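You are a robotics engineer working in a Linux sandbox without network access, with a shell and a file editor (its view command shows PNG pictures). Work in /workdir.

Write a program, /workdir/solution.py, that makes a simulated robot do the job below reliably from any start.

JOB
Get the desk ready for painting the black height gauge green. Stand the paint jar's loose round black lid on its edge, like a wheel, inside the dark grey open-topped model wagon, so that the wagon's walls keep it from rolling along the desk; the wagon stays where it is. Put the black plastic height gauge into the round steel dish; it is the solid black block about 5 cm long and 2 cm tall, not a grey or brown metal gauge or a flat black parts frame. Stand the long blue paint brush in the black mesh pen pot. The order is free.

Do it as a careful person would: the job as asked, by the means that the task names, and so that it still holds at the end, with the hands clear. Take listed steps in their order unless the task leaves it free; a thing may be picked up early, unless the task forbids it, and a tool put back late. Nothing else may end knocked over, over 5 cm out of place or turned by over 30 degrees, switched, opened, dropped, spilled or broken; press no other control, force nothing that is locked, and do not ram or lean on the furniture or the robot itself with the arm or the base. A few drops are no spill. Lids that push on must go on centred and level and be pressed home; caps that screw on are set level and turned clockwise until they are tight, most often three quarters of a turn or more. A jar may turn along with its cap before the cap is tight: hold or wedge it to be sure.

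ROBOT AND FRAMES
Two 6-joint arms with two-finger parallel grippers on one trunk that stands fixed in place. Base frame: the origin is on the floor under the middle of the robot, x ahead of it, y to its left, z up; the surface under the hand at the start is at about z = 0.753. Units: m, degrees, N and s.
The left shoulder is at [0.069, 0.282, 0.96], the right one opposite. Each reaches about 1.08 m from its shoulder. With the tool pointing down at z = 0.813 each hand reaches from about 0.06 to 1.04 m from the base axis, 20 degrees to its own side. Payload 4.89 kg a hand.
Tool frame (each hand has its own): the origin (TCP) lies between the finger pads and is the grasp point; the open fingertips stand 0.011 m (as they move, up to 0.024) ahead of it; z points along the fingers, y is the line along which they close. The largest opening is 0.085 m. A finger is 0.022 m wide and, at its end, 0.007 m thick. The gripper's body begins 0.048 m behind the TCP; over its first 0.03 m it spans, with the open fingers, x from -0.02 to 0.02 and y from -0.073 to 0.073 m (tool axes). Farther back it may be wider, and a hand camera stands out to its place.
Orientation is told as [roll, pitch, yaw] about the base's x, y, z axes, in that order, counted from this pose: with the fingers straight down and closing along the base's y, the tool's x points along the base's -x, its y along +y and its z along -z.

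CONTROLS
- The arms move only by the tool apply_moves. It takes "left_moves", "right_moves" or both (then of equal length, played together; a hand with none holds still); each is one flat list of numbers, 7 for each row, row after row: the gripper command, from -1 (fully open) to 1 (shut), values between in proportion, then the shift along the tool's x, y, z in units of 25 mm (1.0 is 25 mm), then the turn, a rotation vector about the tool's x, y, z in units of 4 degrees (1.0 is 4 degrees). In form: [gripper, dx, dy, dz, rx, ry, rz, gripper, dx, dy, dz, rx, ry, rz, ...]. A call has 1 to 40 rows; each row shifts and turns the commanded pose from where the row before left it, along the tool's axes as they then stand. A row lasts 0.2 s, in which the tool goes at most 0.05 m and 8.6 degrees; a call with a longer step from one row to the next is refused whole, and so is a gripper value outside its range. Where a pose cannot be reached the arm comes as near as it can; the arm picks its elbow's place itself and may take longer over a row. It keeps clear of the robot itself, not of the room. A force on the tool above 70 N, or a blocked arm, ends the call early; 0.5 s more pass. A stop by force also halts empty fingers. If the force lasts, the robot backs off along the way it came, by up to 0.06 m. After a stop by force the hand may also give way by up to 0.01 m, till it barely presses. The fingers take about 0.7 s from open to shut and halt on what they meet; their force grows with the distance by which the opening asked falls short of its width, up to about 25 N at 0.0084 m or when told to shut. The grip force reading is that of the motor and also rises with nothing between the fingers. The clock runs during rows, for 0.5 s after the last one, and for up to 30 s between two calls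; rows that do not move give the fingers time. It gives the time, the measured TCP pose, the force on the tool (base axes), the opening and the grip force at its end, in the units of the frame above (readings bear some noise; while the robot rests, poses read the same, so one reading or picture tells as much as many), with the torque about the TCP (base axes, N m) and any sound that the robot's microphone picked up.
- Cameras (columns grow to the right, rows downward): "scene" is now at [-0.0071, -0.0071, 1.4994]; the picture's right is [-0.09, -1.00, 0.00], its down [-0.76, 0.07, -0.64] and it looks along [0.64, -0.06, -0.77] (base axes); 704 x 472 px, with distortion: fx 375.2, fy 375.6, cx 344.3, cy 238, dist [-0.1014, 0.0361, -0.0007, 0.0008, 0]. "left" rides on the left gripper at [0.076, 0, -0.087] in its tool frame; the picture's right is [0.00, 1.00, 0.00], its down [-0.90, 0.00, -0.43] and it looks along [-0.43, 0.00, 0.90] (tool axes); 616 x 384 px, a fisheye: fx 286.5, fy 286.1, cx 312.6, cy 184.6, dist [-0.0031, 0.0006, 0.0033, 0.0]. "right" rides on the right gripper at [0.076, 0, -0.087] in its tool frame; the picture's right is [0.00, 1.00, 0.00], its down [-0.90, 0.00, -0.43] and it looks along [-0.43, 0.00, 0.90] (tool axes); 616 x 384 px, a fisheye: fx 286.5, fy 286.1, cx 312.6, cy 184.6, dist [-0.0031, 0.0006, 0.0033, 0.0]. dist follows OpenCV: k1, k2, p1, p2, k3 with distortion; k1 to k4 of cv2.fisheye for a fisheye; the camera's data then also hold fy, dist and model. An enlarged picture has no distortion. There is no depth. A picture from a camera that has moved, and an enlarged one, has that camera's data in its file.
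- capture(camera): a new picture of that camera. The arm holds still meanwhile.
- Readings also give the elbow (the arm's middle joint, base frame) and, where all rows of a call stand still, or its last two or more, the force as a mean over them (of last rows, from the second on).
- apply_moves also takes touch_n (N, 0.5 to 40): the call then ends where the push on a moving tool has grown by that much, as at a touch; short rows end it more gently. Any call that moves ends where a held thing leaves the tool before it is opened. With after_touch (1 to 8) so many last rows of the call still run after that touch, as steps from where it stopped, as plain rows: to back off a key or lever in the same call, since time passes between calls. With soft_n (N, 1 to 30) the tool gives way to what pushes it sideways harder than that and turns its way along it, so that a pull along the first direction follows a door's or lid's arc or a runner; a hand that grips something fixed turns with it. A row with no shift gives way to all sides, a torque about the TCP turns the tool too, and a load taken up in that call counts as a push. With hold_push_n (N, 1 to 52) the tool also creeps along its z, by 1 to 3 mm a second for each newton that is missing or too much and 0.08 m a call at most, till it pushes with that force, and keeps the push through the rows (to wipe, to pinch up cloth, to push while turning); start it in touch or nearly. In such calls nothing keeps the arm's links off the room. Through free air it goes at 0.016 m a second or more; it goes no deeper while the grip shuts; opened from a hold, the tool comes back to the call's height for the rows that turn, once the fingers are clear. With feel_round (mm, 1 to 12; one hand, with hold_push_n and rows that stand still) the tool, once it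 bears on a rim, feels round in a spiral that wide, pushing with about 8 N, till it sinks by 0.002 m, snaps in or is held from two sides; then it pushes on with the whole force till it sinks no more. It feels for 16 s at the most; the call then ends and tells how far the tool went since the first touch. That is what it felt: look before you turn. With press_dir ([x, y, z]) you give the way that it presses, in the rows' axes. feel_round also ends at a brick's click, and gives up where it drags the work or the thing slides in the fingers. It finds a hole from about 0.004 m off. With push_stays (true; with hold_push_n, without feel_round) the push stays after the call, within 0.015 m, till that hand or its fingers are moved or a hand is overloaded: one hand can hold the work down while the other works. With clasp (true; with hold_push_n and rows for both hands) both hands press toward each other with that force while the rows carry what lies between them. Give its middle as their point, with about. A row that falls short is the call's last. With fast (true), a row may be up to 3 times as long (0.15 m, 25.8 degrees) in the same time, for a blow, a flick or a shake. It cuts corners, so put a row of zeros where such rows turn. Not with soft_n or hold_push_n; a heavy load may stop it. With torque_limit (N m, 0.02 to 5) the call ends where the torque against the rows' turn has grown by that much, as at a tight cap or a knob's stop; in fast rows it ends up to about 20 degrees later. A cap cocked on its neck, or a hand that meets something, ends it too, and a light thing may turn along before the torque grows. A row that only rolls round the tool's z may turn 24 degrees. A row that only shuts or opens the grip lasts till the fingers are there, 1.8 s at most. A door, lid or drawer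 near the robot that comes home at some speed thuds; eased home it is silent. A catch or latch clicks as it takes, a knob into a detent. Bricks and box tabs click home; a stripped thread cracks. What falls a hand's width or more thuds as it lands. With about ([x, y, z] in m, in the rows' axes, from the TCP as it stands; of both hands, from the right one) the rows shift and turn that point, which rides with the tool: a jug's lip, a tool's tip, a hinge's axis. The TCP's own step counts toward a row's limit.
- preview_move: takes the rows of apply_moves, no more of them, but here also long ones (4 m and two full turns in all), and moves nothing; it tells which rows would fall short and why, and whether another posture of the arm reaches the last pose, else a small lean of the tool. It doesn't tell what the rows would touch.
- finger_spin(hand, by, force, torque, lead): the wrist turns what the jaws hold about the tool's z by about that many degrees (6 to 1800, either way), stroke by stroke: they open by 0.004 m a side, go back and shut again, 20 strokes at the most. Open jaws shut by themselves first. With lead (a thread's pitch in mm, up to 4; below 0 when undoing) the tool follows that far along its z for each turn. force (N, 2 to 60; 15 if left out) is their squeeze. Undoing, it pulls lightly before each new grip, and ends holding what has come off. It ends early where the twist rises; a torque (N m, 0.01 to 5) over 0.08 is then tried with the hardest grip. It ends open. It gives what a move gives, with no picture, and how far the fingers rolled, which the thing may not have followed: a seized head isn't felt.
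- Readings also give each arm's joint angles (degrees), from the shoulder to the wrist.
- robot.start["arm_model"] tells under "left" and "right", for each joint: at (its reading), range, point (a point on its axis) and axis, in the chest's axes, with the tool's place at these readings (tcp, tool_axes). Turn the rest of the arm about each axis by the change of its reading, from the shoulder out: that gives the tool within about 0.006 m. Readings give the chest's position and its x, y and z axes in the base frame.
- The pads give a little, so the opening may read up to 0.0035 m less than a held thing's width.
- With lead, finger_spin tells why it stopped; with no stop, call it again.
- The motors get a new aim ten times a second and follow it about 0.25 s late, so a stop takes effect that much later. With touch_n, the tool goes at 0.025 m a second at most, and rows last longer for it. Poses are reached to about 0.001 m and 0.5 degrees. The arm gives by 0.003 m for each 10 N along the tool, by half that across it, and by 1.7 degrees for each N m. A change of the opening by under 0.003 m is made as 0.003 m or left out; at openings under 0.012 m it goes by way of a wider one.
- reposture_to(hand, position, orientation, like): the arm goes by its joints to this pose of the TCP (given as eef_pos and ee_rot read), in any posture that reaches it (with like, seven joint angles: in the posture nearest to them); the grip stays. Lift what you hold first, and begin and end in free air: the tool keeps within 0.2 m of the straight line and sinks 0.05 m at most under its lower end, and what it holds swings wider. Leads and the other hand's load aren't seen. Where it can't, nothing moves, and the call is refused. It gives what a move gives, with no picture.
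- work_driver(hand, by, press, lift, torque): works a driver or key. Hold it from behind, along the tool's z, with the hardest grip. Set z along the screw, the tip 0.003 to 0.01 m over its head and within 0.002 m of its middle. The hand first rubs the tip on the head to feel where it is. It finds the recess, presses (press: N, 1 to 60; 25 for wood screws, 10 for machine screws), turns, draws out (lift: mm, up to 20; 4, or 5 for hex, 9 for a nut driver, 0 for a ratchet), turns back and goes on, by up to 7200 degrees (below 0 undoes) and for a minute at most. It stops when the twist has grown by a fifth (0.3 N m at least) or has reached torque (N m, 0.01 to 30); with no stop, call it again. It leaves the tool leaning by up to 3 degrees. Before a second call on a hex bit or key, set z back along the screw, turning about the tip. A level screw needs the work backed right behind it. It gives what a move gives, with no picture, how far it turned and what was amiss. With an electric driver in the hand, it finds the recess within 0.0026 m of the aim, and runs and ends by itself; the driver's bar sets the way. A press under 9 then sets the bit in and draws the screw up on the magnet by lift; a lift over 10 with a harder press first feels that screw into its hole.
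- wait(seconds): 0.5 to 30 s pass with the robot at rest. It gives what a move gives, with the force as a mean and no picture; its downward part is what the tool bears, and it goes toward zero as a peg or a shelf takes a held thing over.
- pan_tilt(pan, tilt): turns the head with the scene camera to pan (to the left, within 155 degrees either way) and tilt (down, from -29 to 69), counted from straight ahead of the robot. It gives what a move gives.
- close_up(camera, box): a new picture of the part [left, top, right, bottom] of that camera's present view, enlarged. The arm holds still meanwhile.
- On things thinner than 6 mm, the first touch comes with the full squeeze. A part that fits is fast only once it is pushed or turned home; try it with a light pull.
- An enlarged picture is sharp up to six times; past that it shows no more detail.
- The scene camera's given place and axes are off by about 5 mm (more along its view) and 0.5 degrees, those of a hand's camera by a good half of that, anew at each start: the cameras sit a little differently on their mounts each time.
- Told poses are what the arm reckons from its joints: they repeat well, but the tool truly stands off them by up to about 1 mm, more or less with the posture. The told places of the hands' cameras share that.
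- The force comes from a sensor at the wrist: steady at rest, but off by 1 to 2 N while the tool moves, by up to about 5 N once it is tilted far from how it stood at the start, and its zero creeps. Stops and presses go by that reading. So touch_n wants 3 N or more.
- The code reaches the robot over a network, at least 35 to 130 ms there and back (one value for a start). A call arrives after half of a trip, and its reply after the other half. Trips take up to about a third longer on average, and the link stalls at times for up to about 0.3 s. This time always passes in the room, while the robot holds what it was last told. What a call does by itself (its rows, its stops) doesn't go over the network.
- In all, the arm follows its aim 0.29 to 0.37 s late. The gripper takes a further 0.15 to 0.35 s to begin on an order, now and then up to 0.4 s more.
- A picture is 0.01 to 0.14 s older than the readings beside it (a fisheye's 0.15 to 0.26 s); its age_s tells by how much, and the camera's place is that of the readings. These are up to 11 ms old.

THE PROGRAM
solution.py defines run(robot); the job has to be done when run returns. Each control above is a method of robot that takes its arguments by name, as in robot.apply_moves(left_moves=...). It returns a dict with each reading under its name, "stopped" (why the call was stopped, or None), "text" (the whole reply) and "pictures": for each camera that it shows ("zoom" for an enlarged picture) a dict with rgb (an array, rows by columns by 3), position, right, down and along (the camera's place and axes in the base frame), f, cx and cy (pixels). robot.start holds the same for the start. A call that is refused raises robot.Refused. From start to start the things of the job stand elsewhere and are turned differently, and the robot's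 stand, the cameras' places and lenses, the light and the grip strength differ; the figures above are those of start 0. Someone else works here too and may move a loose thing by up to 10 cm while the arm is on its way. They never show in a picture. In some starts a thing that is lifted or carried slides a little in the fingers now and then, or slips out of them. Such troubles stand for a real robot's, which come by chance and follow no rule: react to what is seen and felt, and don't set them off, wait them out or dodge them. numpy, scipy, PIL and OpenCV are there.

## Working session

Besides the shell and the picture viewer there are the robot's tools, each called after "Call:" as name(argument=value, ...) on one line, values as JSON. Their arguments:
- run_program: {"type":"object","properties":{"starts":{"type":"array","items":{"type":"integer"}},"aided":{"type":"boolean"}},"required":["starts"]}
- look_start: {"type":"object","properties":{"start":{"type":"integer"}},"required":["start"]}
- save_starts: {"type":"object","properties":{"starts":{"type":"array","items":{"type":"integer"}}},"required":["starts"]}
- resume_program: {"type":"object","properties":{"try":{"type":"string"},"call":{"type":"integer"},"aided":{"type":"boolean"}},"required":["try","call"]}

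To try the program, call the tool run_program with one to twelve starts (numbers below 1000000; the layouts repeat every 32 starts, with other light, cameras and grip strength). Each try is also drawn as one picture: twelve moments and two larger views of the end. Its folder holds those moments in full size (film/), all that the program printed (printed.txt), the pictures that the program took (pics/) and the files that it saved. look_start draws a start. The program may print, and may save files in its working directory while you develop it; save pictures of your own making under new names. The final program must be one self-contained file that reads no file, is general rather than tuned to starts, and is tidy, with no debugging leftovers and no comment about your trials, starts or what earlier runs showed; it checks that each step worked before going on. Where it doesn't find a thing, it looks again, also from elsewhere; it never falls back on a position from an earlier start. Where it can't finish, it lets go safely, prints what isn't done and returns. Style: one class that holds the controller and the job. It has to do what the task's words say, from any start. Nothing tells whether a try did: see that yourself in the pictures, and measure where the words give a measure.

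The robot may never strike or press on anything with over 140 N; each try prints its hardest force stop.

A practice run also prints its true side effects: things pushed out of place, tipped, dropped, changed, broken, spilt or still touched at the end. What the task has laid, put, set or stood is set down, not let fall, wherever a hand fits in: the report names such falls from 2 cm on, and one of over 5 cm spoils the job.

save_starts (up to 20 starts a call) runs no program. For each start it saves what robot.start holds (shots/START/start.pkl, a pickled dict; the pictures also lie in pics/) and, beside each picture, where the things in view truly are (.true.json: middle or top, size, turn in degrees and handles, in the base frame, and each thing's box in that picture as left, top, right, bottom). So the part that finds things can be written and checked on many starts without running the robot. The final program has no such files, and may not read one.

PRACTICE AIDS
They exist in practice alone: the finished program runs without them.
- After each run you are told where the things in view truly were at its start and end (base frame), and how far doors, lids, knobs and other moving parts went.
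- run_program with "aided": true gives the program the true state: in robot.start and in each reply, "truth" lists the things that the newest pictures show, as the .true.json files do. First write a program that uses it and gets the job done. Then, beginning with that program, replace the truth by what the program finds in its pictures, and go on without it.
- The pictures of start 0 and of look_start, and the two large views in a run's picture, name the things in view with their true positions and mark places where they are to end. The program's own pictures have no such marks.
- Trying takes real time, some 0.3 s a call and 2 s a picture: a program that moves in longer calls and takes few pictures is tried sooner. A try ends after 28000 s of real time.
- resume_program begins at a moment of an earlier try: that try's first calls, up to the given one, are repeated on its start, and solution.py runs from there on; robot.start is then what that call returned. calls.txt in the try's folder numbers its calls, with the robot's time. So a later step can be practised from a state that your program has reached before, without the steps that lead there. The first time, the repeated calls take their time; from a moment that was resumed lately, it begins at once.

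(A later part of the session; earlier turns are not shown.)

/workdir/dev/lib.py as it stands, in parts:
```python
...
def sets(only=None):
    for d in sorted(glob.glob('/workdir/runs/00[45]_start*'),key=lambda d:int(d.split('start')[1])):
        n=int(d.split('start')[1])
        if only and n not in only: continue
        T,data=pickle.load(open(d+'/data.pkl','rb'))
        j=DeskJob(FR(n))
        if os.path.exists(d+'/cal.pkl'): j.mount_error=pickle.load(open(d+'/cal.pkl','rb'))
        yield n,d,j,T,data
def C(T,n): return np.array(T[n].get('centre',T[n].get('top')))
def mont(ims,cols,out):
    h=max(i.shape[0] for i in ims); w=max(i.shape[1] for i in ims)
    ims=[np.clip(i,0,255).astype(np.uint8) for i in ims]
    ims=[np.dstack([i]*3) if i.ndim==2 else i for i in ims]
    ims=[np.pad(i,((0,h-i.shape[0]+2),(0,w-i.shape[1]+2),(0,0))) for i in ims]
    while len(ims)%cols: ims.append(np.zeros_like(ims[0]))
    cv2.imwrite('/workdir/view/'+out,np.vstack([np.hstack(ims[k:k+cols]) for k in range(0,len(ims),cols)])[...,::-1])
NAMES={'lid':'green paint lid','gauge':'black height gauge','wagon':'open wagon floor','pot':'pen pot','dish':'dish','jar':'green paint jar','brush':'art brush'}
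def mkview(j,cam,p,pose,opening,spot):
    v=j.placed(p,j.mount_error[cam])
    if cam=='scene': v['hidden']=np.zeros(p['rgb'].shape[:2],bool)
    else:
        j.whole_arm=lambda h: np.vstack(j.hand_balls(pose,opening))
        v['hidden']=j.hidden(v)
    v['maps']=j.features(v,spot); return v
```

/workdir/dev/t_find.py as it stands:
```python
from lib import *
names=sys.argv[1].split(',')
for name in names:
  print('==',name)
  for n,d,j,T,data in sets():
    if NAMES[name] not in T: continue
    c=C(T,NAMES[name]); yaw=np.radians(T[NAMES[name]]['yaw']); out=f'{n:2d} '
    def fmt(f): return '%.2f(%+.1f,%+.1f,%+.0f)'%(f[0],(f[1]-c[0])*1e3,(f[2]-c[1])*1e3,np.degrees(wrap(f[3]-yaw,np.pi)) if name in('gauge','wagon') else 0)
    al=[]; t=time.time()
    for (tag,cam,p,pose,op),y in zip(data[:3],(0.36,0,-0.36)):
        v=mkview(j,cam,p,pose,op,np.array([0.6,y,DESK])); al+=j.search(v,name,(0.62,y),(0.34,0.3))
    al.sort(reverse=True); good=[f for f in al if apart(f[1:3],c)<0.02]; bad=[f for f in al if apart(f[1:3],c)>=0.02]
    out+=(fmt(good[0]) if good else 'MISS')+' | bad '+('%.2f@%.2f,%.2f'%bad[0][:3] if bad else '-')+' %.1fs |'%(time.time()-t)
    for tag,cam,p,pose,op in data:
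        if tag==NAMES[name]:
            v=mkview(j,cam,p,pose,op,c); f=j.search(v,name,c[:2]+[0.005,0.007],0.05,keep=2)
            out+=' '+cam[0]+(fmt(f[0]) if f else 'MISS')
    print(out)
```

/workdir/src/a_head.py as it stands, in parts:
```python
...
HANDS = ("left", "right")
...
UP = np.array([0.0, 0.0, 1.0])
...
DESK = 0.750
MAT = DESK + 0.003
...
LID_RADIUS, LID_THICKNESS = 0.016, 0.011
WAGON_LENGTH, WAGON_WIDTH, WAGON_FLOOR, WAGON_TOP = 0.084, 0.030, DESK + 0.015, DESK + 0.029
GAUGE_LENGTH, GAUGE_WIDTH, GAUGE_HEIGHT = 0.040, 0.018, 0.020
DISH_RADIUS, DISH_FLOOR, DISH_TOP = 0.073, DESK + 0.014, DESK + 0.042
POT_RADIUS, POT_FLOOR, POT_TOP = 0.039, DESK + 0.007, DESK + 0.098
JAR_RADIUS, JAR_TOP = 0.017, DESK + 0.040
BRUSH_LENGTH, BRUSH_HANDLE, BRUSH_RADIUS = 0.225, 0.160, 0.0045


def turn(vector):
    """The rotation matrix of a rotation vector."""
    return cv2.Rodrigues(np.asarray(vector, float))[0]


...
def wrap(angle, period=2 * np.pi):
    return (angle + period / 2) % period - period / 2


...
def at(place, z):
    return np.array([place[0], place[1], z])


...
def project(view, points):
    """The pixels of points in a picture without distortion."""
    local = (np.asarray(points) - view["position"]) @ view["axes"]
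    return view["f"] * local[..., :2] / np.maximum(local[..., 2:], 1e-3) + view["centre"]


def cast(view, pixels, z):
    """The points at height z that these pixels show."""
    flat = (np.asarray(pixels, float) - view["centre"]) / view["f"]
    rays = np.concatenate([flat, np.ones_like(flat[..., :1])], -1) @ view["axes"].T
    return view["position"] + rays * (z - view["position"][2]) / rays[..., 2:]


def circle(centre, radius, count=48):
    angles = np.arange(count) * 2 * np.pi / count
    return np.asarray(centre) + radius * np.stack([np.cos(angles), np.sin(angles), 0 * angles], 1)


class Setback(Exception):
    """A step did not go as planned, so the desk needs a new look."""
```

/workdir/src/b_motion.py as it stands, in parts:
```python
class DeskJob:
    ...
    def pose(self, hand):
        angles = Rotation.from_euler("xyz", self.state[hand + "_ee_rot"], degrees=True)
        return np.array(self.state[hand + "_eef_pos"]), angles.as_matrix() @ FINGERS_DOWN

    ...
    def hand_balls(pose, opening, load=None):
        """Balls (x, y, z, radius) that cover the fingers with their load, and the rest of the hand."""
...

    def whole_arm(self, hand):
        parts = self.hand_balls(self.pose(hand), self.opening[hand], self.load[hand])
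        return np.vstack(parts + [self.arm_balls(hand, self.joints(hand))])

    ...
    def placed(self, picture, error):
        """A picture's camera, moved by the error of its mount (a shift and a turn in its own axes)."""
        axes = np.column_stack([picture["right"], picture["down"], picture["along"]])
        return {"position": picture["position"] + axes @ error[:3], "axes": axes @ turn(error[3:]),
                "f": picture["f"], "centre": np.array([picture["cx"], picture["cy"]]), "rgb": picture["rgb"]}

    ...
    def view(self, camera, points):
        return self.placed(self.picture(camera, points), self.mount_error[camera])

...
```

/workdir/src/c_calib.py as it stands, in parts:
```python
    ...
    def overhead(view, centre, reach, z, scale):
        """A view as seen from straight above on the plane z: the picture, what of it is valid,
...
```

View /workdir/view/b.png

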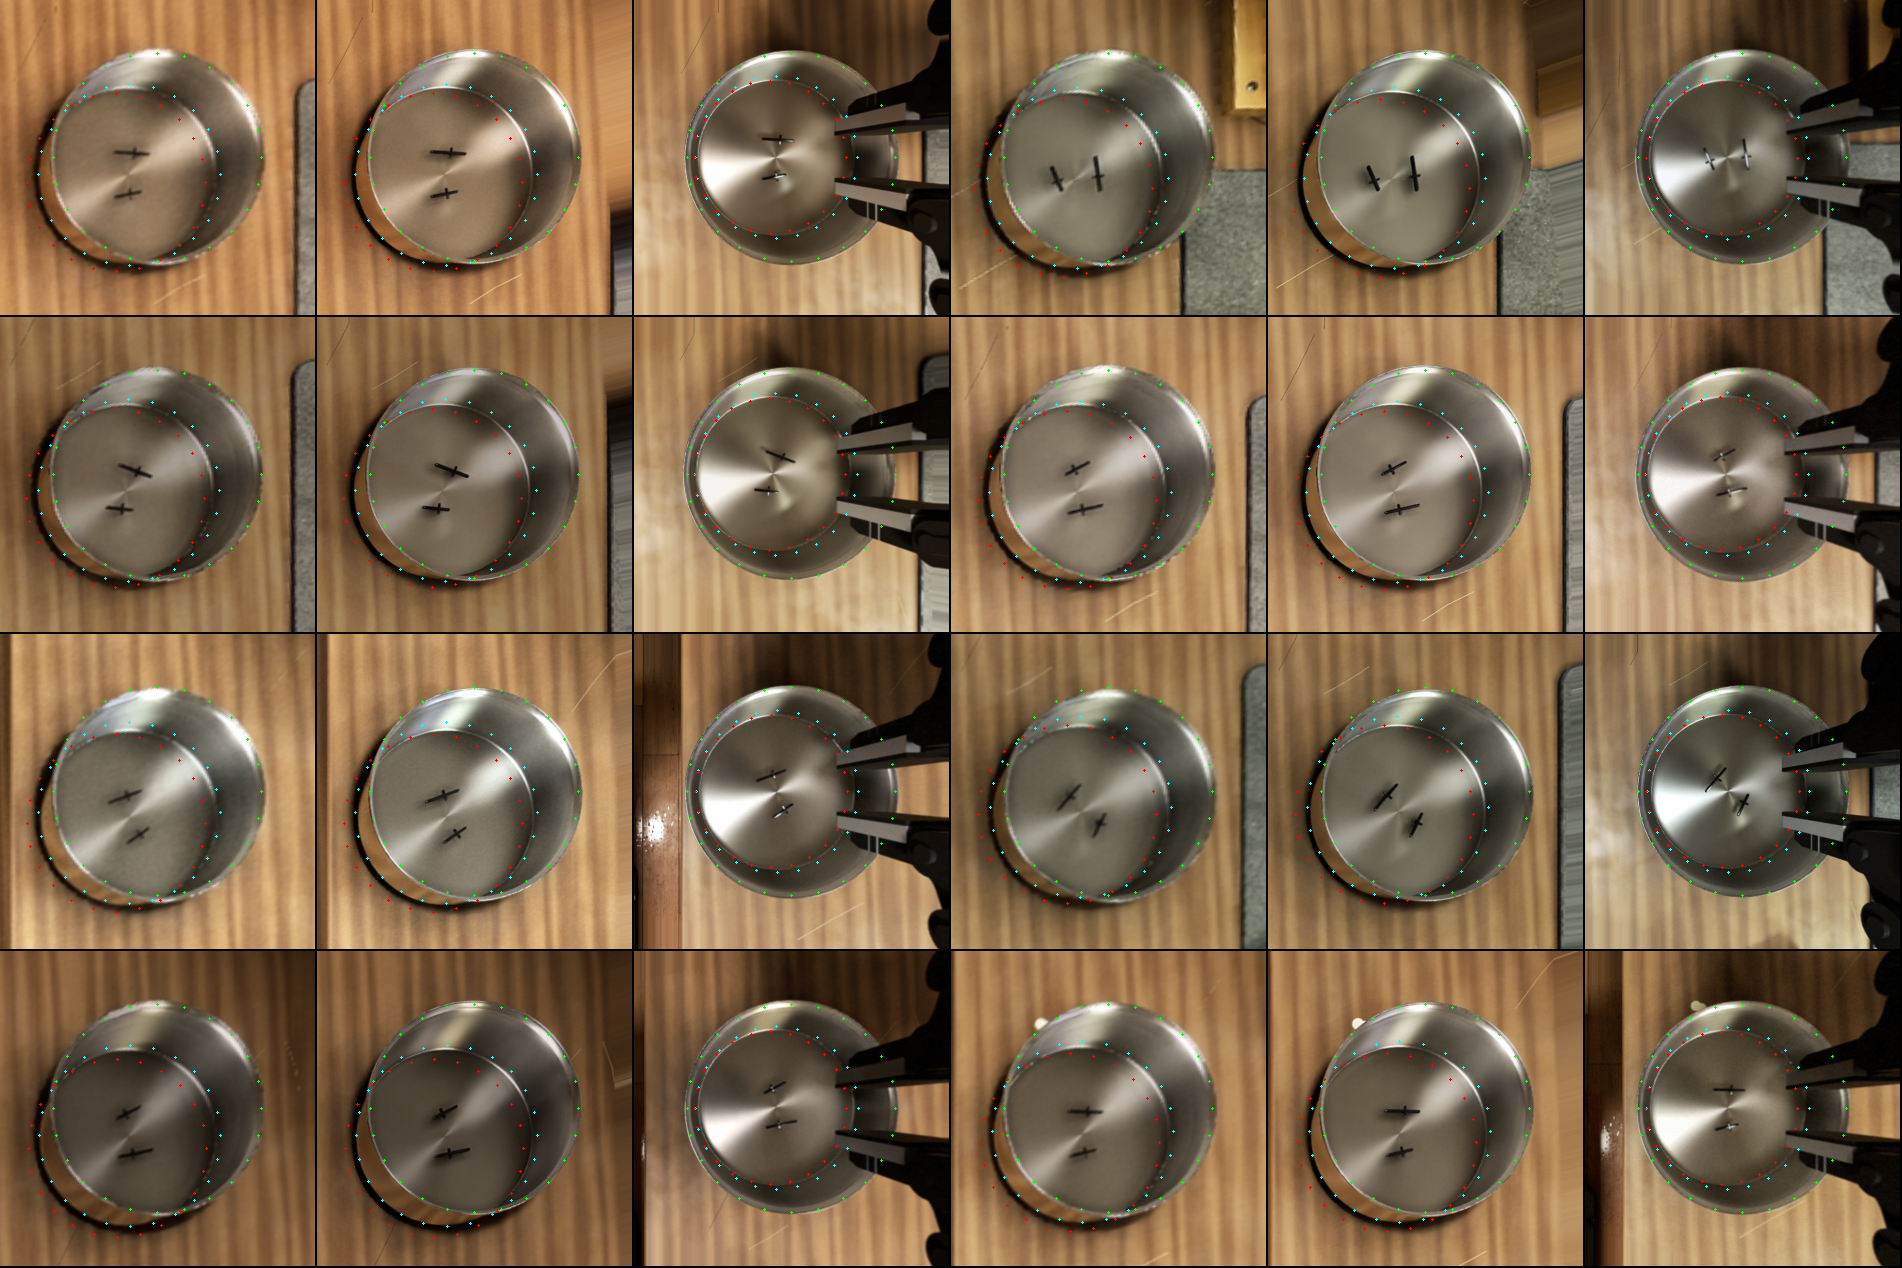

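```bash
cd /workdir && python3 - <<'E'
s=open('src/a_head.py').read()
s=s.replace("DISH_RADIUS, DISH_FLOOR, DISH_TOP = 0.073, DESK + 0.014, DESK + 0.042","DISH_RADIUS, DISH_FLOOR_RADIUS, DISH_FLOOR, DISH_TOP = 0.0745, 0.062, DESK + 0.014, DESK + 0.042")
s=s.replace("BRUSH_LENGTH, BRUSH_HANDLE, BRUSH_RADIUS = 0.225, 0.160, 0.0045","BRUSH_LENGTH, BRUSH_HANDLE, BRUSH_RADIUS = 0.225, 0.166, 0.0045")
s=s.replace('''class Setback''','''def reframed(view, origin, axes):
    """The same view, told in the frame with that origin and those axes."""
    return {**view, "position": (view["position"] - origin) @ axes, "axes": axes.T @ view["axes"]}


class Setback''')
open('src/a_head.py','w').write(s)
E
cat > src/d_find.py <<'E'
    # ---------------------------------------------------------------- finding things

    def hidden(self, view):
        """Which pixels of a view the robot itself covers."""
        balls = np.vstack([self.whole_arm(hand, loaded=False) for hand in HANDS])
        offsets, radii = balls[:, :3] - view["position"], balls[:, 3] + 0.002
        height, width = view["rgb"].shape[:2]
        pixels = np.stack(np.meshgrid(np.arange(2, width, 4), np.arange(2, height, 4)), -1)
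        rays = np.dstack([(pixels - view["centre"]) / view["f"], np.ones(pixels.shape[:2])]) @ view["axes"].T
        rays /= np.linalg.norm(rays, axis=2, keepdims=True)
        tangent = (offsets ** 2).sum(1) - radii ** 2
        outside = tangent > 0.02 ** 2
        covered = (rays @ offsets[outside].T > np.sqrt(tangent[outside])).any(2).astype(np.uint8)
        return cv2.resize(cv2.dilate(covered, np.ones((3, 3))), (width, height), interpolation=cv2.INTER_NEAREST) > 0

    def features(self, view, spot):
        """Maps of how black, blue, green, warm and light each pixel is, for things near a spot."""
        pixel = (spot - view["position"]) @ view["axes"][:, 2] / view["f"]

        def disc(diameter):
            return cv2.getStructuringElement(cv2.MORPH_ELLIPSE, (2 * int(diameter / pixel / 2) + 1,) * 2)

        rgb = cv2.GaussianBlur(view["rgb"].astype(np.float32), (0, 0), max(0.0003 / pixel, 0.6))
        red, green, blue = rgb.transpose(2, 0, 1)
        light = np.log(rgb.mean(2) + 15)
        coarse = ndimage.median_filter(cv2.resize(red, None, fx=pixel / 0.004, fy=pixel / 0.004, interpolation=cv2.INTER_AREA), 5)
        ground = np.minimum(ndimage.grey_closing(coarse, 27), ndimage.percentile_filter(coarse, 75, 35, mode="mirror"))
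        shade = red / (cv2.resize(ground, red.shape[::-1]) + 1)
        warm = (red - blue) / (red + blue + 10)
        greenness = ramp((green - np.maximum(red, blue)) / (green + 15), 0.12, 0.27)
        neutral = ramp(warm, 0.3, 0.18) * (1 - greenness)
        black = ramp(shade, 0.75, 0.48) * neutral
        sharp = ramp(cv2.morphologyEx(light, cv2.MORPH_BLACKHAT, disc(0.005)), 0.2, 0.45)
        solid = cv2.morphologyEx(np.maximum(ramp(shade, 0.6, 0.38), sharp) * neutral, cv2.MORPH_CLOSE, disc(0.009))
        slim = ramp(cv2.morphologyEx(-warm, cv2.MORPH_TOPHAT, disc(0.016)), 0.08, 0.25) * ramp(warm, 0.03, -0.12)
        maps = {"black": black, "solid": solid, "blue": slim * (1 - greenness), "green": greenness, "warm": warm, "light": light}
        hidden = self.hidden(view)
        return {name: np.pad(np.where(hidden, np.nan, values), 1, constant_values=np.nan) for name, values in maps.items()}

    @staticmethod
    def sample(view, feature, points):
        """A feature at points in space; not a number where they are out of sight."""
        values = view["maps"][feature]
        pixels = (project(view, points) + 1.5).astype(np.int32)
        return values[np.clip(pixels[..., 1], 0, len(values) - 1), np.clip(pixels[..., 0], 0, values.shape[1] - 1)]

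    @staticmethod
    def average(values):
        """The mean over the last axis, marked down where less than two thirds are in sight."""
        return np.nansum(values, -1) / np.maximum(np.isfinite(values).sum(-1), values.shape[-1] * 2 / 3)

    @staticmethod
    def spread(places, points, shifted=True):
        """Points given in a thing's own axes, for each of its places (x, y, yaw)."""
        x, y, yaw = places.T[:, :, None].astype(np.float32) * np.array([shifted, shifted, 1])[:, None, None]
        along, across, up = np.asarray(points, np.float32).T
        return np.stack([x + np.cos(yaw) * along - np.sin(yaw) * across,
                         y + np.sin(yaw) * along + np.cos(yaw) * across, up + 0 * x], -1)

    @staticmethod
    def outline(length, width=None):
        """Points round a rectangle, or round a circle of that diameter, and their outward normals."""
        if width is None:
            normals = circle(np.zeros(3), 1.0, 32)
            return normals * length / 2, normals
        sides = [[(t * length, s * width / 2, 0), (0, s, 0)] for s in (-1, 1) for t in np.linspace(-0.43, 0.43, 10)]
        ends = [[(s * length / 2, t * width, 0), (s, 0, 0)] for s in (-1, 1) for t in np.linspace(-0.33, 0.33, 5)]
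        return np.array(sides + ends).transpose(1, 0, 2)

    def block_score(self, view, feature, places, outline, foot, top, blur):
        """How well an upright block with that outline is filled with a feature and stands free of it."""
        edge, normals = self.spread(places, outline[0]), self.spread(places, outline[1], False)
        edge[..., 2] = np.where(((view["position"] - edge) * normals).sum(-1) > 0, foot, top)
        core = self.sample(view, feature, self.spread(places, outline[0][::2] * 0.45 + (foot + top) / 2 * UP))
        inside, outside, farther = (self.sample(view, feature, edge + normals * d) for d in (-blur, blur, 0.008))
        return self.average(0.6 * (inside - outside) - 0.8 * farther) + 0.4 * self.average(core)

    def lid_score(self, view, places, blur):
        return self.block_score(view, "black", places, self.outline(2 * LID_RADIUS), DESK, DESK + LID_THICKNESS, blur)

    def gauge_score(self, view, places, blur):
        outline = self.outline(GAUGE_LENGTH - 0.003, GAUGE_WIDTH - 0.004)
        return self.block_score(view, "solid", places, outline, MAT + 0.002, MAT + 0.017, max(blur, 0.003))

    def jar_score(self, view, places, blur):
        return self.block_score(view, "green", places, self.outline(0.024), JAR_TOP - 0.015, JAR_TOP, max(blur, 0.003))

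    def wagon_score(self, view, places, blur):
        body = self.outline(WAGON_LENGTH + 0.002, WAGON_WIDTH + 0.002)
        score = self.block_score(view, "solid", places, body, DESK + 0.008, WAGON_TOP, max(blur, 0.004))
        edge, normals = self.outline(WAGON_LENGTH - 0.002, WAGON_WIDTH - 0.002)
        walls, inside = (self.sample(view, "light", self.spread(places, edge + normals * d + WAGON_TOP * UP))
                         for d in (0.0007, -max(blur, 0.0007)))
        return 0.6 * score + 0.4 * self.average(np.clip((walls - inside) / 0.6, -1, 1))

    def ring(self, view, feature, places, radius, z):
        return self.sample(view, feature, self.spread(places, circle(z * UP, radius, 40)))

    def pot_score(self, view, places, blur):
        rim, outside, inside = (self.ring(view, "black", places, POT_RADIUS + d, POT_TOP) for d in (0, 0.003 + blur, -0.003 - blur))
        floor, beside = (self.ring(view, "black", places, share * POT_RADIUS, POT_FLOOR) for share in (0.6, 1.3))
        return 0.7 * self.average(rim - (outside + inside) / 2) + 0.5 * self.average(floor - beside)

    def dish_score(self, view, places, blur):
        def line(radius, z):
            lights = [self.ring(view, "light", places, radius + d * max(blur, 0.001), z) for d in (-1, 0, 1)]
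            return self.average(np.minimum(np.ptp(lights, axis=0) / 0.25, 1))
        outside, inside = (self.ring(view, "warm", places, DISH_RADIUS + d * (blur + 0.001), DISH_TOP) for d in (1, -1))
        steel = self.average(np.clip((outside - inside) / 0.08, -1, 1))
        return 0.6 * steel + 0.3 * line(DISH_RADIUS, DISH_TOP) + 0.3 * line(DISH_FLOOR_RADIUS, DISH_FLOOR) - 0.3 * line(0.045, DISH_FLOOR)

    def brush_score(self, view, places, blur):
        """The handle is a blue line of a known length that thickens toward the bristles."""
        def blue(along, across):
            points = [(length - BRUSH_LENGTH / 2, side, DESK + BRUSH_RADIUS) for length in along for side in across]
            return self.average(self.sample(view, "blue", self.spread(places, points)))
        handle = np.linspace(0.005, BRUSH_HANDLE - 0.005, 16)
        thin, thick, near = handle[:6], handle[-6:], (-0.001, 0, 0.001)
        line = blue(handle, [0]) - blue(handle, (-0.009, 0.009))
        taper = blue(thick, (-0.003, 0.003)) - blue(thin, (-0.0035, 0.0035))
        ends = sum(blue(end - way * blur * np.array([1, 3]), near) - blue(end + way * blur * np.array([1, 3]), near)
                   for end, way in ((0, -1), (BRUSH_HANDLE, 1)))
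        return 0.55 * line + 0.2 * taper + 0.125 * ends

    def search(self, view, name, centre, reach, keep=5):
        """The best places (score, x, y, yaw) of a thing within reach of a centre, the best first."""
        feature, height, period, length = LOOKS[name]
        score, step = getattr(self, name + "_score"), 0.004
        spans = [middle + np.arange(-span, span + 1e-6, step) for middle, span in zip(centre, np.broadcast_to(reach, 2))]
        grid = np.stack(np.meshgrid(*spans, [height]), -1).reshape(-1, 3)
        grid = grid[self.sample(view, feature, grid) > 0.4 if feature else ~(self.sample(view, "warm", grid) > 0.25)]
        yaws = np.arange(0, period, 2.5 * step / length) if period else np.zeros(1)
        places = np.column_stack([np.repeat(grid[:, :2], len(yaws), 0), np.tile(yaws, len(grid))])
        scores = np.concatenate([[]] + [score(view, places[i:i + 5000], step) for i in range(0, len(places), 5000)])
        offsets = np.array(list(itertools.product(range(-2, 3), range(-2, 3), range(-2, 3) if period else [0])))
        found = []
        while len(found) < keep and len(scores):
            place = places[scores.argmax()]
            rest = np.linalg.norm(places[:, :2] - place[:2], axis=1) > 0.015
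            places, scores = places[rest], scores[rest]
            for fine in (0.002, 0.002, 0.001, 0.001, 0.0004):
                trials = place + offsets * fine * [1, 1, 1.5 / length]
                values = score(view, trials, 1.6 * fine)
                place = trials[values >= values.max() - 0.005].mean(0)
            found.append((float(score(view, place[None], 0.002)[0]), *place))
        return sorted(found, reverse=True)

E
python3 - <<'E'
s=open('/workdir/src/a_head.py').read()
s=s.replace('''

def turn(vector):''','''
# For each thing: the feature at its middle, that middle's height, the turn after which it looks the same, its length.
LOOKS = {"lid": ("black", DESK + 0.006, 0, 2 * LID_RADIUS),
         "gauge": ("solid", MAT + 0.01, np.pi, GAUGE_LENGTH),
         "brush": ("blue", DESK + BRUSH_RADIUS, 2 * np.pi, BRUSH_HANDLE),
         "wagon": ("solid", WAGON_FLOOR + 0.005, np.pi, WAGON_LENGTH),
         "dish": (None, DISH_FLOOR, 0, 2 * DISH_RADIUS),
         "pot": ("solid", POT_FLOOR, 0, 2 * POT_RADIUS),
         "jar": ("green", JAR_TOP - 0.006, 0, 2 * JAR_RADIUS)}


def ramp(values, low, high):
    """0 at low, 1 at high and level beyond them."""
    return np.clip((values - low) / (high - low), 0, 1)


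def turn(vector):''',1)
open('/workdir/src/a_head.py','w').write(s)
s=open('/workdir/src/b_motion.py').read()
s=s.replace('''    def whole_arm(self, hand):
        parts = self.hand_balls(self.pose(hand), self.opening[hand], self.load[hand])''','''    def whole_arm(self, hand, loaded=True):
        parts = self.hand_balls(self.pose(hand), self.state[hand + "_opening"], self.load[hand] if loaded else None)''')
open('/workdir/src/b_motion.py','w').write(s)
s=open('/workdir/dev/lib.py').read()
i=s.index('def mkview')
s=s[:i]+'''def mkview(j,cam,p,pose,opening,spot):
    v=j.placed(p,j.mount_error[cam])
    if cam=='scene': j.whole_arm=lambda h,loaded: np.array([[0,0,-5,.01]])
    else: j.whole_arm=lambda h,loaded: np.vstack(j.hand_balls(pose,opening))
    v['maps']=j.features(v,spot); return v
'''
open('/workdir/dev/lib.py','w').write(s)
s=open('/workdir/dev/t_find.py').read()
s=s.replace("np.degrees(wrap(f[3]-yaw,np.pi)) if name in('gauge','wagon') else 0","np.degrees(wrap(f[3]-yaw,LOOKS[name][2])) if LOOKS[name][2] else 0")
open('/workdir/dev/t_find.py','w').write(s)
E
cd dev; (python3 t_find.py lid,gauge,brush > /tmp/a.txt 2>&1 &  python3 t_find.py dish,wagon,pot,jar > /tmp/b.txt 2>&1; wait); cat /tmp/a.txt /tmp/b.txt
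```

```text
== lid
 0 0.68(+4.6,+0.2,+0) | bad 0.56@0.78,0.42 1.0s | s0.72(-1.9,+0.2,+0) r0.76(-0.8,+0.4,+0) r0.73(+1.8,+4.4,+0)
 1 0.67(+4.8,+1.2,+0) | bad 0.63@0.78,0.42 1.0s | s0.79(-0.8,+1.0,+0) r0.85(+0.9,+0.1,+0) r0.79(+0.6,-0.6,+0)
 2 0.71(-2.4,+0.0,+0) | bad 0.60@0.78,0.42 0.9s | s0.81(-0.8,-0.2,+0) r0.76(-1.8,-0.2,+0) r0.72(+0.6,+2.9,+0)
 4 0.74(+1.2,-0.6,+0) | bad 0.54@0.73,0.37 1.0s | s0.87(+2.3,+0.2,+0) r0.78(-0.8,-0.4,+0) r0.72(-0.4,-1.4,+0)
 5 0.72(-2.0,+0.8,+0) | bad 0.60@0.77,-0.21 0.8s | s0.76(-1.8,+0.3,+0) r0.79(-0.8,+0.5,+0) r0.77(-0.6,+0.2,+0)
 7 0.71(+0.2,-0.2,+0) | bad 0.64@0.84,0.47 0.9s | s0.77(+0.2,-0.2,+0) r0.78(-0.8,+0.0,+0) r0.73(-0.4,-1.5,+0)
10 0.66(+5.8,-1.0,+0) | bad 0.60@0.83,0.42 0.9s | s0.77(-1.8,-1.4,+0) r0.77(-0.8,+0.6,+0) r0.74(+0.2,-0.4,+0)
12 0.70(-0.2,-0.4,+0) | bad 0.59@0.84,0.47 0.9s | s0.81(+0.2,-0.9,+0) r0.80(-0.8,-0.4,+0) r0.75(-1.0,-1.4,+0)
13 0.72(+1.4,-0.5,+0) | bad 0.66@0.78,0.41 0.8s | s0.82(+2.2,-0.2,+0) r0.82(+2.8,+0.0,+0) r0.77(+0.7,-1.3,+0)
14 0.70(-2.8,-0.2,+0) | bad 0.59@0.78,0.47 0.8s | s0.79(-1.8,-0.5,+0) r0.78(-0.8,+0.8,+0) r0.75(-0.8,-1.2,+0)
15 0.66(+2.3,-1.6,+0) | bad 0.60@0.78,0.42 0.8s | s0.83(-0.8,+0.0,+0) r0.80(+0.2,-1.0,+0) r0.77(+0.2,-2.0,+0)
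17 0.70(+5.1,-0.2,+0) | bad 0.62@0.78,0.42 1.0s | s0.73(-1.1,-1.0,+0) r0.76(-0.3,-1.0,+0) r0.74(-0.4,-1.8,+0)
19 0.72(-0.2,+0.0,+0) | bad 0.64@0.78,0.42 0.8s | s0.77(+0.2,+0.0,+0) r0.80(+0.2,+0.1,+0) r0.73(-0.4,-1.8,+0)
== gauge
 0 0.78(-9.9,-2.1,+16) | bad 0.73@0.32,0.52 1.3s | s0.92(-5.2,+0.6,+7) r0.95(-4.7,-1.8,+7) r0.94(-2.0,-3.8,+0)
 1 0.98(-4.6,+1.5,-4) | bad 0.82@0.85,0.05 1.4s | s0.95(-5.6,+1.6,-0) r0.97(-2.2,-0.3,+3) r0.81(-0.5,+1.0,-1)
 2 0.92(-8.1,-3.6,+2) | bad 0.85@0.85,0.05 1.4s | s0.96(-7.5,-3.8,-4) r0.95(-4.9,-4.5,-0) r0.76(-2.6,+1.2,-1)
 4 MISS | bad 1.00@0.28,0.49 1.5s | s0.93(-5.2,+1.8,+9) r0.88(-4.6,-2.4,-2) r0.96(-2.0,-4.7,-2)
 5 0.89(-6.8,-2.6,+0) | bad 0.83@0.29,-0.57 1.2s | s0.97(-7.0,-2.3,+1) r0.93(-3.8,-2.7,+4) r0.84(-0.5,+0.6,-3)
 7 MISS | bad 0.80@0.90,0.10 1.2s | s0.90(-5.6,+2.6,+1) r0.91(-1.9,+0.1,+1) r0.98(-2.1,-1.6,+2)
10 0.94(-2.0,+1.6,+5) | bad 0.81@0.37,0.52 1.1s | s0.93(-2.5,+1.6,+5) r0.93(-0.2,-0.9,+3) r0.93(-0.5,-1.0,+1)
12 0.93(-4.1,+0.1,+5) | bad 0.90@0.89,0.09 1.2s | s0.97(-4.5,-0.5,+8) r0.99(-2.3,-0.6,+3) r0.96(-1.6,-1.5,-2)
13 0.91(-5.1,+1.6,-7) | bad 0.88@0.30,-0.57 1.3s | s0.86(-4.8,+1.6,-4) r0.92(-3.1,-1.1,-1) r0.84(-3.0,+3.0,-4)
14 0.86(-9.4,-0.8,+1) | bad 0.81@0.84,0.10 1.3s | s0.82(-7.6,-1.6,+4) r0.81(-4.5,-1.4,-1) r0.87(-10.3,+2.5,+4)
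15 0.87(-2.3,+0.2,+12) | bad 0.79@0.33,0.52 1.3s | s0.82(-5.4,-0.2,+11) r0.80(+0.4,-1.3,+1) r0.66(+0.0,-1.9,-3)
17 0.92(-1.2,-0.8,+6) | bad 0.79@0.78,0.42 1.3s | s0.93(-2.3,+1.5,-1) r1.00(-1.4,-0.7,+4) r0.88(+0.0,-2.6,+5)
19 0.95(-1.6,+3.4,-1) | bad 0.81@0.33,0.51 1.2s | s0.93(-1.4,+2.4,+2) r0.99(-0.9,+0.3,+1) r0.89(+0.4,-1.6,+1)
== brush
 0 0.87(+2.1,+2.0,-0) | bad 0.62@0.50,0.20 1.1s | s0.92(+2.4,+2.0,-0) l0.94(+0.3,+0.2,-0)
 1 0.92(-0.8,+1.2,+0) | bad 0.85@0.38,0.25 1.1s | s0.93(-1.8,+1.0,+0) l0.98(+0.2,+0.2,+0)
 2 0.93(+3.8,+0.6,+0) | bad 0.69@0.46,0.44 1.0s | s0.91(+3.0,+0.0,-0) l0.99(+0.2,-0.7,-0)
 4 0.94(+0.8,-2.8,+0) | bad 0.79@0.34,0.41 1.2s | s0.93(+0.9,-2.3,+0) l0.99(+0.2,+0.0,-0)
 5 0.87(+1.2,+1.8,+0) | bad 0.86@0.38,0.38 0.9s | s0.94(-0.6,+1.0,+1) l1.00(+0.8,-1.1,+1)
 7 0.90(+0.0,-1.2,+0) | bad 0.75@0.51,0.19 1.0s | s0.94(-0.4,-1.2,+0) l1.00(+1.0,-1.4,+0)
10 0.88(-0.4,+2.2,+1) | bad 0.67@0.61,0.22 0.9s | s0.93(+0.1,+2.2,+1) l0.98(-0.9,-0.1,+0)
12 0.90(+4.0,+2.6,-1) | bad 0.70@0.54,0.50 0.9s | s0.93(+0.7,-0.2,+0) l0.96(+0.3,-1.0,-0)
13 0.91(+1.3,-2.1,+1) | bad 0.71@0.53,0.20 1.1s | s0.93(+0.5,-2.2,+1) l0.98(+0.1,-1.1,+1)
14 0.94(-1.4,-0.8,+0) | bad 0.75@0.47,0.16 1.1s | s0.93(-1.0,-0.4,+0) l0.99(+0.4,-2.8,+0)
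15 0.85(+3.7,+1.1,-0) | bad 0.65@0.64,0.35 1.0s | s0.91(+3.8,+0.4,+0) l1.00(+0.1,-0.2,+0)
17 0.88(-0.2,+0.8,+0) | bad 0.61@0.49,0.39 1.1s | s0.92(+1.5,+1.1,+0) l1.00(+1.0,-0.4,+1)
19 0.97(+0.6,+0.6,-0) | bad 0.76@0.40,0.17 1.0s | s0.98(+0.4,+0.2,+0) l1.00(+0.2,+0.8,+0)
== dish
 0 1.01(-1.0,+0.4,+0) | bad 0.54@0.83,-0.58 1.7s | s1.02(-0.5,-0.5,+0) r1.03(+0.0,+0.6,+0)
 1 0.92(-2.2,+0.6,+0) | bad 0.55@0.83,-0.58 1.8s | s0.87(-2.2,-0.6,+0) r1.06(-0.3,+0.1,+0)
 2 1.06(-3.0,+0.2,+0) | bad 0.49@0.82,-0.60 1.8s | s1.02(-2.2,+0.4,+0) r1.05(-1.4,-0.4,+0)
 4 1.03(-0.2,+3.7,+0) | bad 0.56@0.90,-0.35 2.1s | s1.02(-0.9,+2.9,+0) r1.09(+0.1,-0.6,+0)
 5 1.03(-0.8,-1.0,+0) | bad 0.56@0.83,-0.58 1.6s | s1.03(-1.2,-1.4,+0) r1.04(+0.2,+0.2,+0)
 7 1.02(-0.5,+3.1,+0) | bad 0.54@0.87,-0.55 1.8s | s1.03(+0.4,+2.7,+0) r1.07(-0.4,+0.9,+0)
10 0.96(+1.2,-1.5,+0) | bad 0.53@0.87,-0.60 1.5s | s0.99(+1.1,-2.1,+0) r1.06(-0.6,+0.4,+0)
12 1.00(-0.6,+1.4,+0) | bad 0.60@0.87,-0.55 1.8s | s1.00(-0.8,-0.6,+0) r1.09(-0.6,-0.8,+0)
13 1.05(-0.2,+3.4,+0) | bad 0.57@0.83,-0.57 1.6s | s1.04(+1.0,+3.1,+0) r1.11(+1.4,-0.2,+0)
14 0.98(-0.6,-1.2,+0) | bad 0.57@0.83,-0.53 1.5s | s0.98(-0.9,-2.2,+0) r1.09(-1.4,+0.0,+0)
15 0.99(-0.2,+0.2,+0) | bad 0.56@0.83,-0.58 1.5s | s0.96(+0.1,+0.0,+0) r1.06(+0.0,-0.6,+0)
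17 1.03(+0.6,-1.8,+0) | bad 0.52@0.83,-0.58 1.7s | s1.05(+2.2,-2.9,+0) r1.06(+0.4,-0.6,+0)
19 1.02(-0.1,+1.7,+0) | bad 0.51@0.83,-0.57 1.7s | s1.02(+0.8,-0.4,+0) r1.08(+0.6,+0.0,+0)
== wagon
 0 0.92(+0.4,+1.0,-0) | bad 0.72@0.94,0.11 2.2s | s0.86(+2.2,+0.1,+0) l0.98(-2.1,+0.2,+0) l0.94(-1.5,+0.0,+0)
 1 0.92(+2.1,+0.8,+0) | bad 0.74@0.94,0.10 2.4s | s0.95(-1.2,+0.6,+0) l0.94(-1.4,+0.0,+0) l0.94(-1.6,+0.0,+0)
 2 0.91(-0.2,-0.2,+1) | bad 0.79@0.94,0.10 2.5s | s0.92(-1.6,-1.0,+0) l0.98(-2.4,-0.6,+0) l0.95(-2.2,-1.0,+0)
 4 0.99(+1.3,-0.6,+0) | bad 0.55@0.89,0.09 2.7s | s0.95(+0.4,+0.3,-1) l0.98(+0.5,+1.2,-0) l0.90(+0.3,-0.5,-1)
 5 0.93(+0.9,+2.9,+0) | bad 0.68@0.94,0.11 2.4s | s0.95(-1.2,+1.0,+0) l0.98(-1.5,-1.7,+1) l0.95(-1.5,-1.8,+0)
 7 0.87(+0.4,+0.0,+0) | bad 0.63@0.29,0.62 2.0s | s0.85(+1.4,-0.4,-0) l0.84(+3.5,+1.0,+0) l0.92(-1.0,+0.0,+0)
10 0.98(+0.0,-1.4,+1) | bad 0.64@0.32,0.64 1.6s | s0.94(+1.2,-1.0,+0) l0.96(-1.9,-0.3,+0) l0.94(-2.0,-0.2,+0)
12 0.95(+1.0,+0.0,+1) | bad 0.58@0.28,-0.59 1.8s | s0.93(+0.0,-1.4,+0) l0.98(-1.1,-1.7,+0) l0.95(-1.0,-1.3,+0)
13 0.96(+1.4,+0.8,+1) | bad 0.67@0.28,0.60 2.3s | s0.88(+0.8,+0.7,+1) l0.94(-0.7,-0.3,+1) l0.85(+0.6,+2.2,+0)
14 0.96(+0.0,+0.2,+1) | bad 0.62@0.30,0.53 2.3s | s0.89(-0.7,-2.5,+0) l0.98(+0.6,+0.8,+1) l0.92(-0.1,+1.5,+0)
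15 0.97(+0.4,+0.0,-1) | bad 0.70@0.94,0.11 2.3s | s0.95(-0.7,-0.8,+0) l0.98(-0.4,-1.1,+0) l0.94(-0.7,-1.1,+0)
17 0.95(+1.2,-1.0,+0) | bad 0.76@0.94,0.11 2.3s | s0.93(+1.1,-3.1,-0) l0.99(+0.8,+1.9,-1) l0.93(+0.4,+0.4,-0)
19 0.97(+0.0,-0.3,-0) | bad 0.72@0.30,0.50 2.0s | s0.93(-1.1,-0.3,-0) l0.98(-1.1,+0.3,-1) l0.89(-1.0,+0.1,-0)
== pot
 0 0.65(-1.6,+1.0,+0) | bad 0.40@0.87,-0.02 1.0s | s0.98(-0.6,+1.0,+0) l0.93(+0.0,+0.0,+0)
 1 1.02(+0.2,+1.0,+0) | bad 0.41@0.87,-0.02 1.0s | s1.06(-1.0,+0.0,+0) l0.95(-0.2,+0.4,+0)
 2 1.04(-0.4,-0.6,+0) | bad 0.41@0.87,-0.02 1.0s | s1.05(+0.1,-0.9,+0) l0.82(+0.0,-1.0,+0)
 4 1.07(-0.9,-3.7,+0) | bad 0.43@0.84,-0.06 1.1s | s1.11(-1.0,-4.2,+0) l0.93(+1.0,-1.0,+0)
 5 0.89(-0.6,+1.4,+0) | bad 0.41@0.94,-0.36 0.8s | s0.85(-1.6,+0.6,+0) l0.81(-2.0,-1.0,+0)
 7 1.08(-2.3,-3.8,+0) | bad 0.43@0.93,0.03 0.9s | s1.13(-3.0,-3.6,+0) l0.88(+1.0,+0.2,+0)
10 0.78(-2.8,+0.4,+0) | bad 0.43@0.92,-0.02 0.9s | s1.06(-2.4,+0.6,+0) l0.96(-0.8,+0.2,+0)
12 1.09(-0.4,-1.4,+0) | bad 0.40@0.92,0.03 0.9s | s1.11(-0.4,-1.4,+0) l0.92(-1.5,-1.4,+0)
13 1.00(+0.0,-4.6,+0) | bad 0.41@0.60,-0.09 0.9s | s1.08(-0.9,-4.8,+0) l0.94(-2.0,+0.4,+0)
14 0.83(-1.6,-1.4,+0) | bad 0.47@0.57,0.18 0.9s | s1.06(-1.2,-0.6,+0) l0.96(+0.4,-0.6,+0)
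15 0.79(-0.6,+0.5,+0) | bad 0.40@0.87,-0.02 0.9s | s0.77(-1.4,-0.2,+0) l0.83(-0.6,+0.8,+0)
17 0.94(-0.8,+0.0,+0) | bad 0.38@0.46,-0.16 1.0s | s0.96(-1.0,+0.0,+0) l0.89(+1.3,-0.1,+0)
19 1.04(-2.2,-4.2,+0) | bad 0.42@0.93,-0.36 0.8s | s1.10(-1.8,-4.4,+0) l0.92(+0.2,+0.0,+0)
== jar
 0 1.00(-1.6,+0.0,+0) | bad 0.62@0.72,-0.58 1.0s |
 1 0.95(-1.4,+1.5,+0) | bad 0.66@0.94,-0.45 1.0s |
 2 0.98(-2.0,-0.4,+0) | bad 0.61@0.72,-0.58 0.9s |
 4 0.70(+0.3,+0.3,+0) | bad 0.62@0.67,-0.56 1.0s |
 5 0.92(-4.4,+0.2,+0) | bad 0.75@0.94,-0.45 0.8s |
 7 0.99(-0.3,+1.5,+0) | bad 0.55@0.76,-0.46 0.9s |
10 0.89(-0.4,+0.0,+0) | bad 0.57@0.78,-0.58 0.9s |
12 0.70(-0.1,-2.0,+0) | bad 0.55@0.77,-0.53 0.9s |
13 0.86(+0.6,+1.2,+0) | bad 0.73@0.94,-0.44 0.8s |
14 0.81(-1.8,-1.6,+0) | bad 0.62@0.73,-0.53 0.8s |
15 0.99(-1.2,+0.6,+0) | bad 0.63@0.72,-0.58 0.8s |
17 1.00(-1.2,-0.3,+0) | bad 0.57@0.73,-0.58 0.9s |
19 1.00(-0.6,+0.6,+0) | bad 0.57@0.72,-0.58 0.8s |
```

```bash
cd /workdir/dev; cat > t_v3.py <<'E'
from lib import *
ims=[]
name=sys.argv[1]; feat=sys.argv[2]
for n,d,j,T,data in sets([int(a) for a in sys.argv[3].split(',')]):
    c=C(T,NAMES[name])
    for k,(tag,cam,p,pose,op) in enumerate(data):
        if k==1 or tag==NAMES[name]:
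            v=mkview(j,cam,p,pose,op,c)
            im,_,_=j.overhead(v,c,0.04,c[2],0.0004); ims.append(im)
            m=np.nan_to_num(v['maps'][feat][1:-1,1:-1],nan=0.5)*255
            im,_,o=j.overhead({**v,'rgb':np.dstack([m]*3)},c,0.04,c[2],0.0004); im=np.ascontiguousarray(im.astype(np.uint8))
            if name=='lid':
              for z in (DESK,DESK+LID_THICKNESS):
                q=cast(v,project(v,circle(at(c,z),LID_RADIUS,24)),c[2])
                for u in (q-o)[:,:2]/0.0004: cv2.circle(im,tuple(int(round(x)) for x in u),1,(255,0,0),-1)
            ims.append(im)
mont(ims,8,'a.png')
E
python3 t_v3.py lid black 0,2,13; cp ../view/a.png ../view/b.png; python3 t_v3.py gauge solid 0,4,7,14,15
```

```text
(no output)
```

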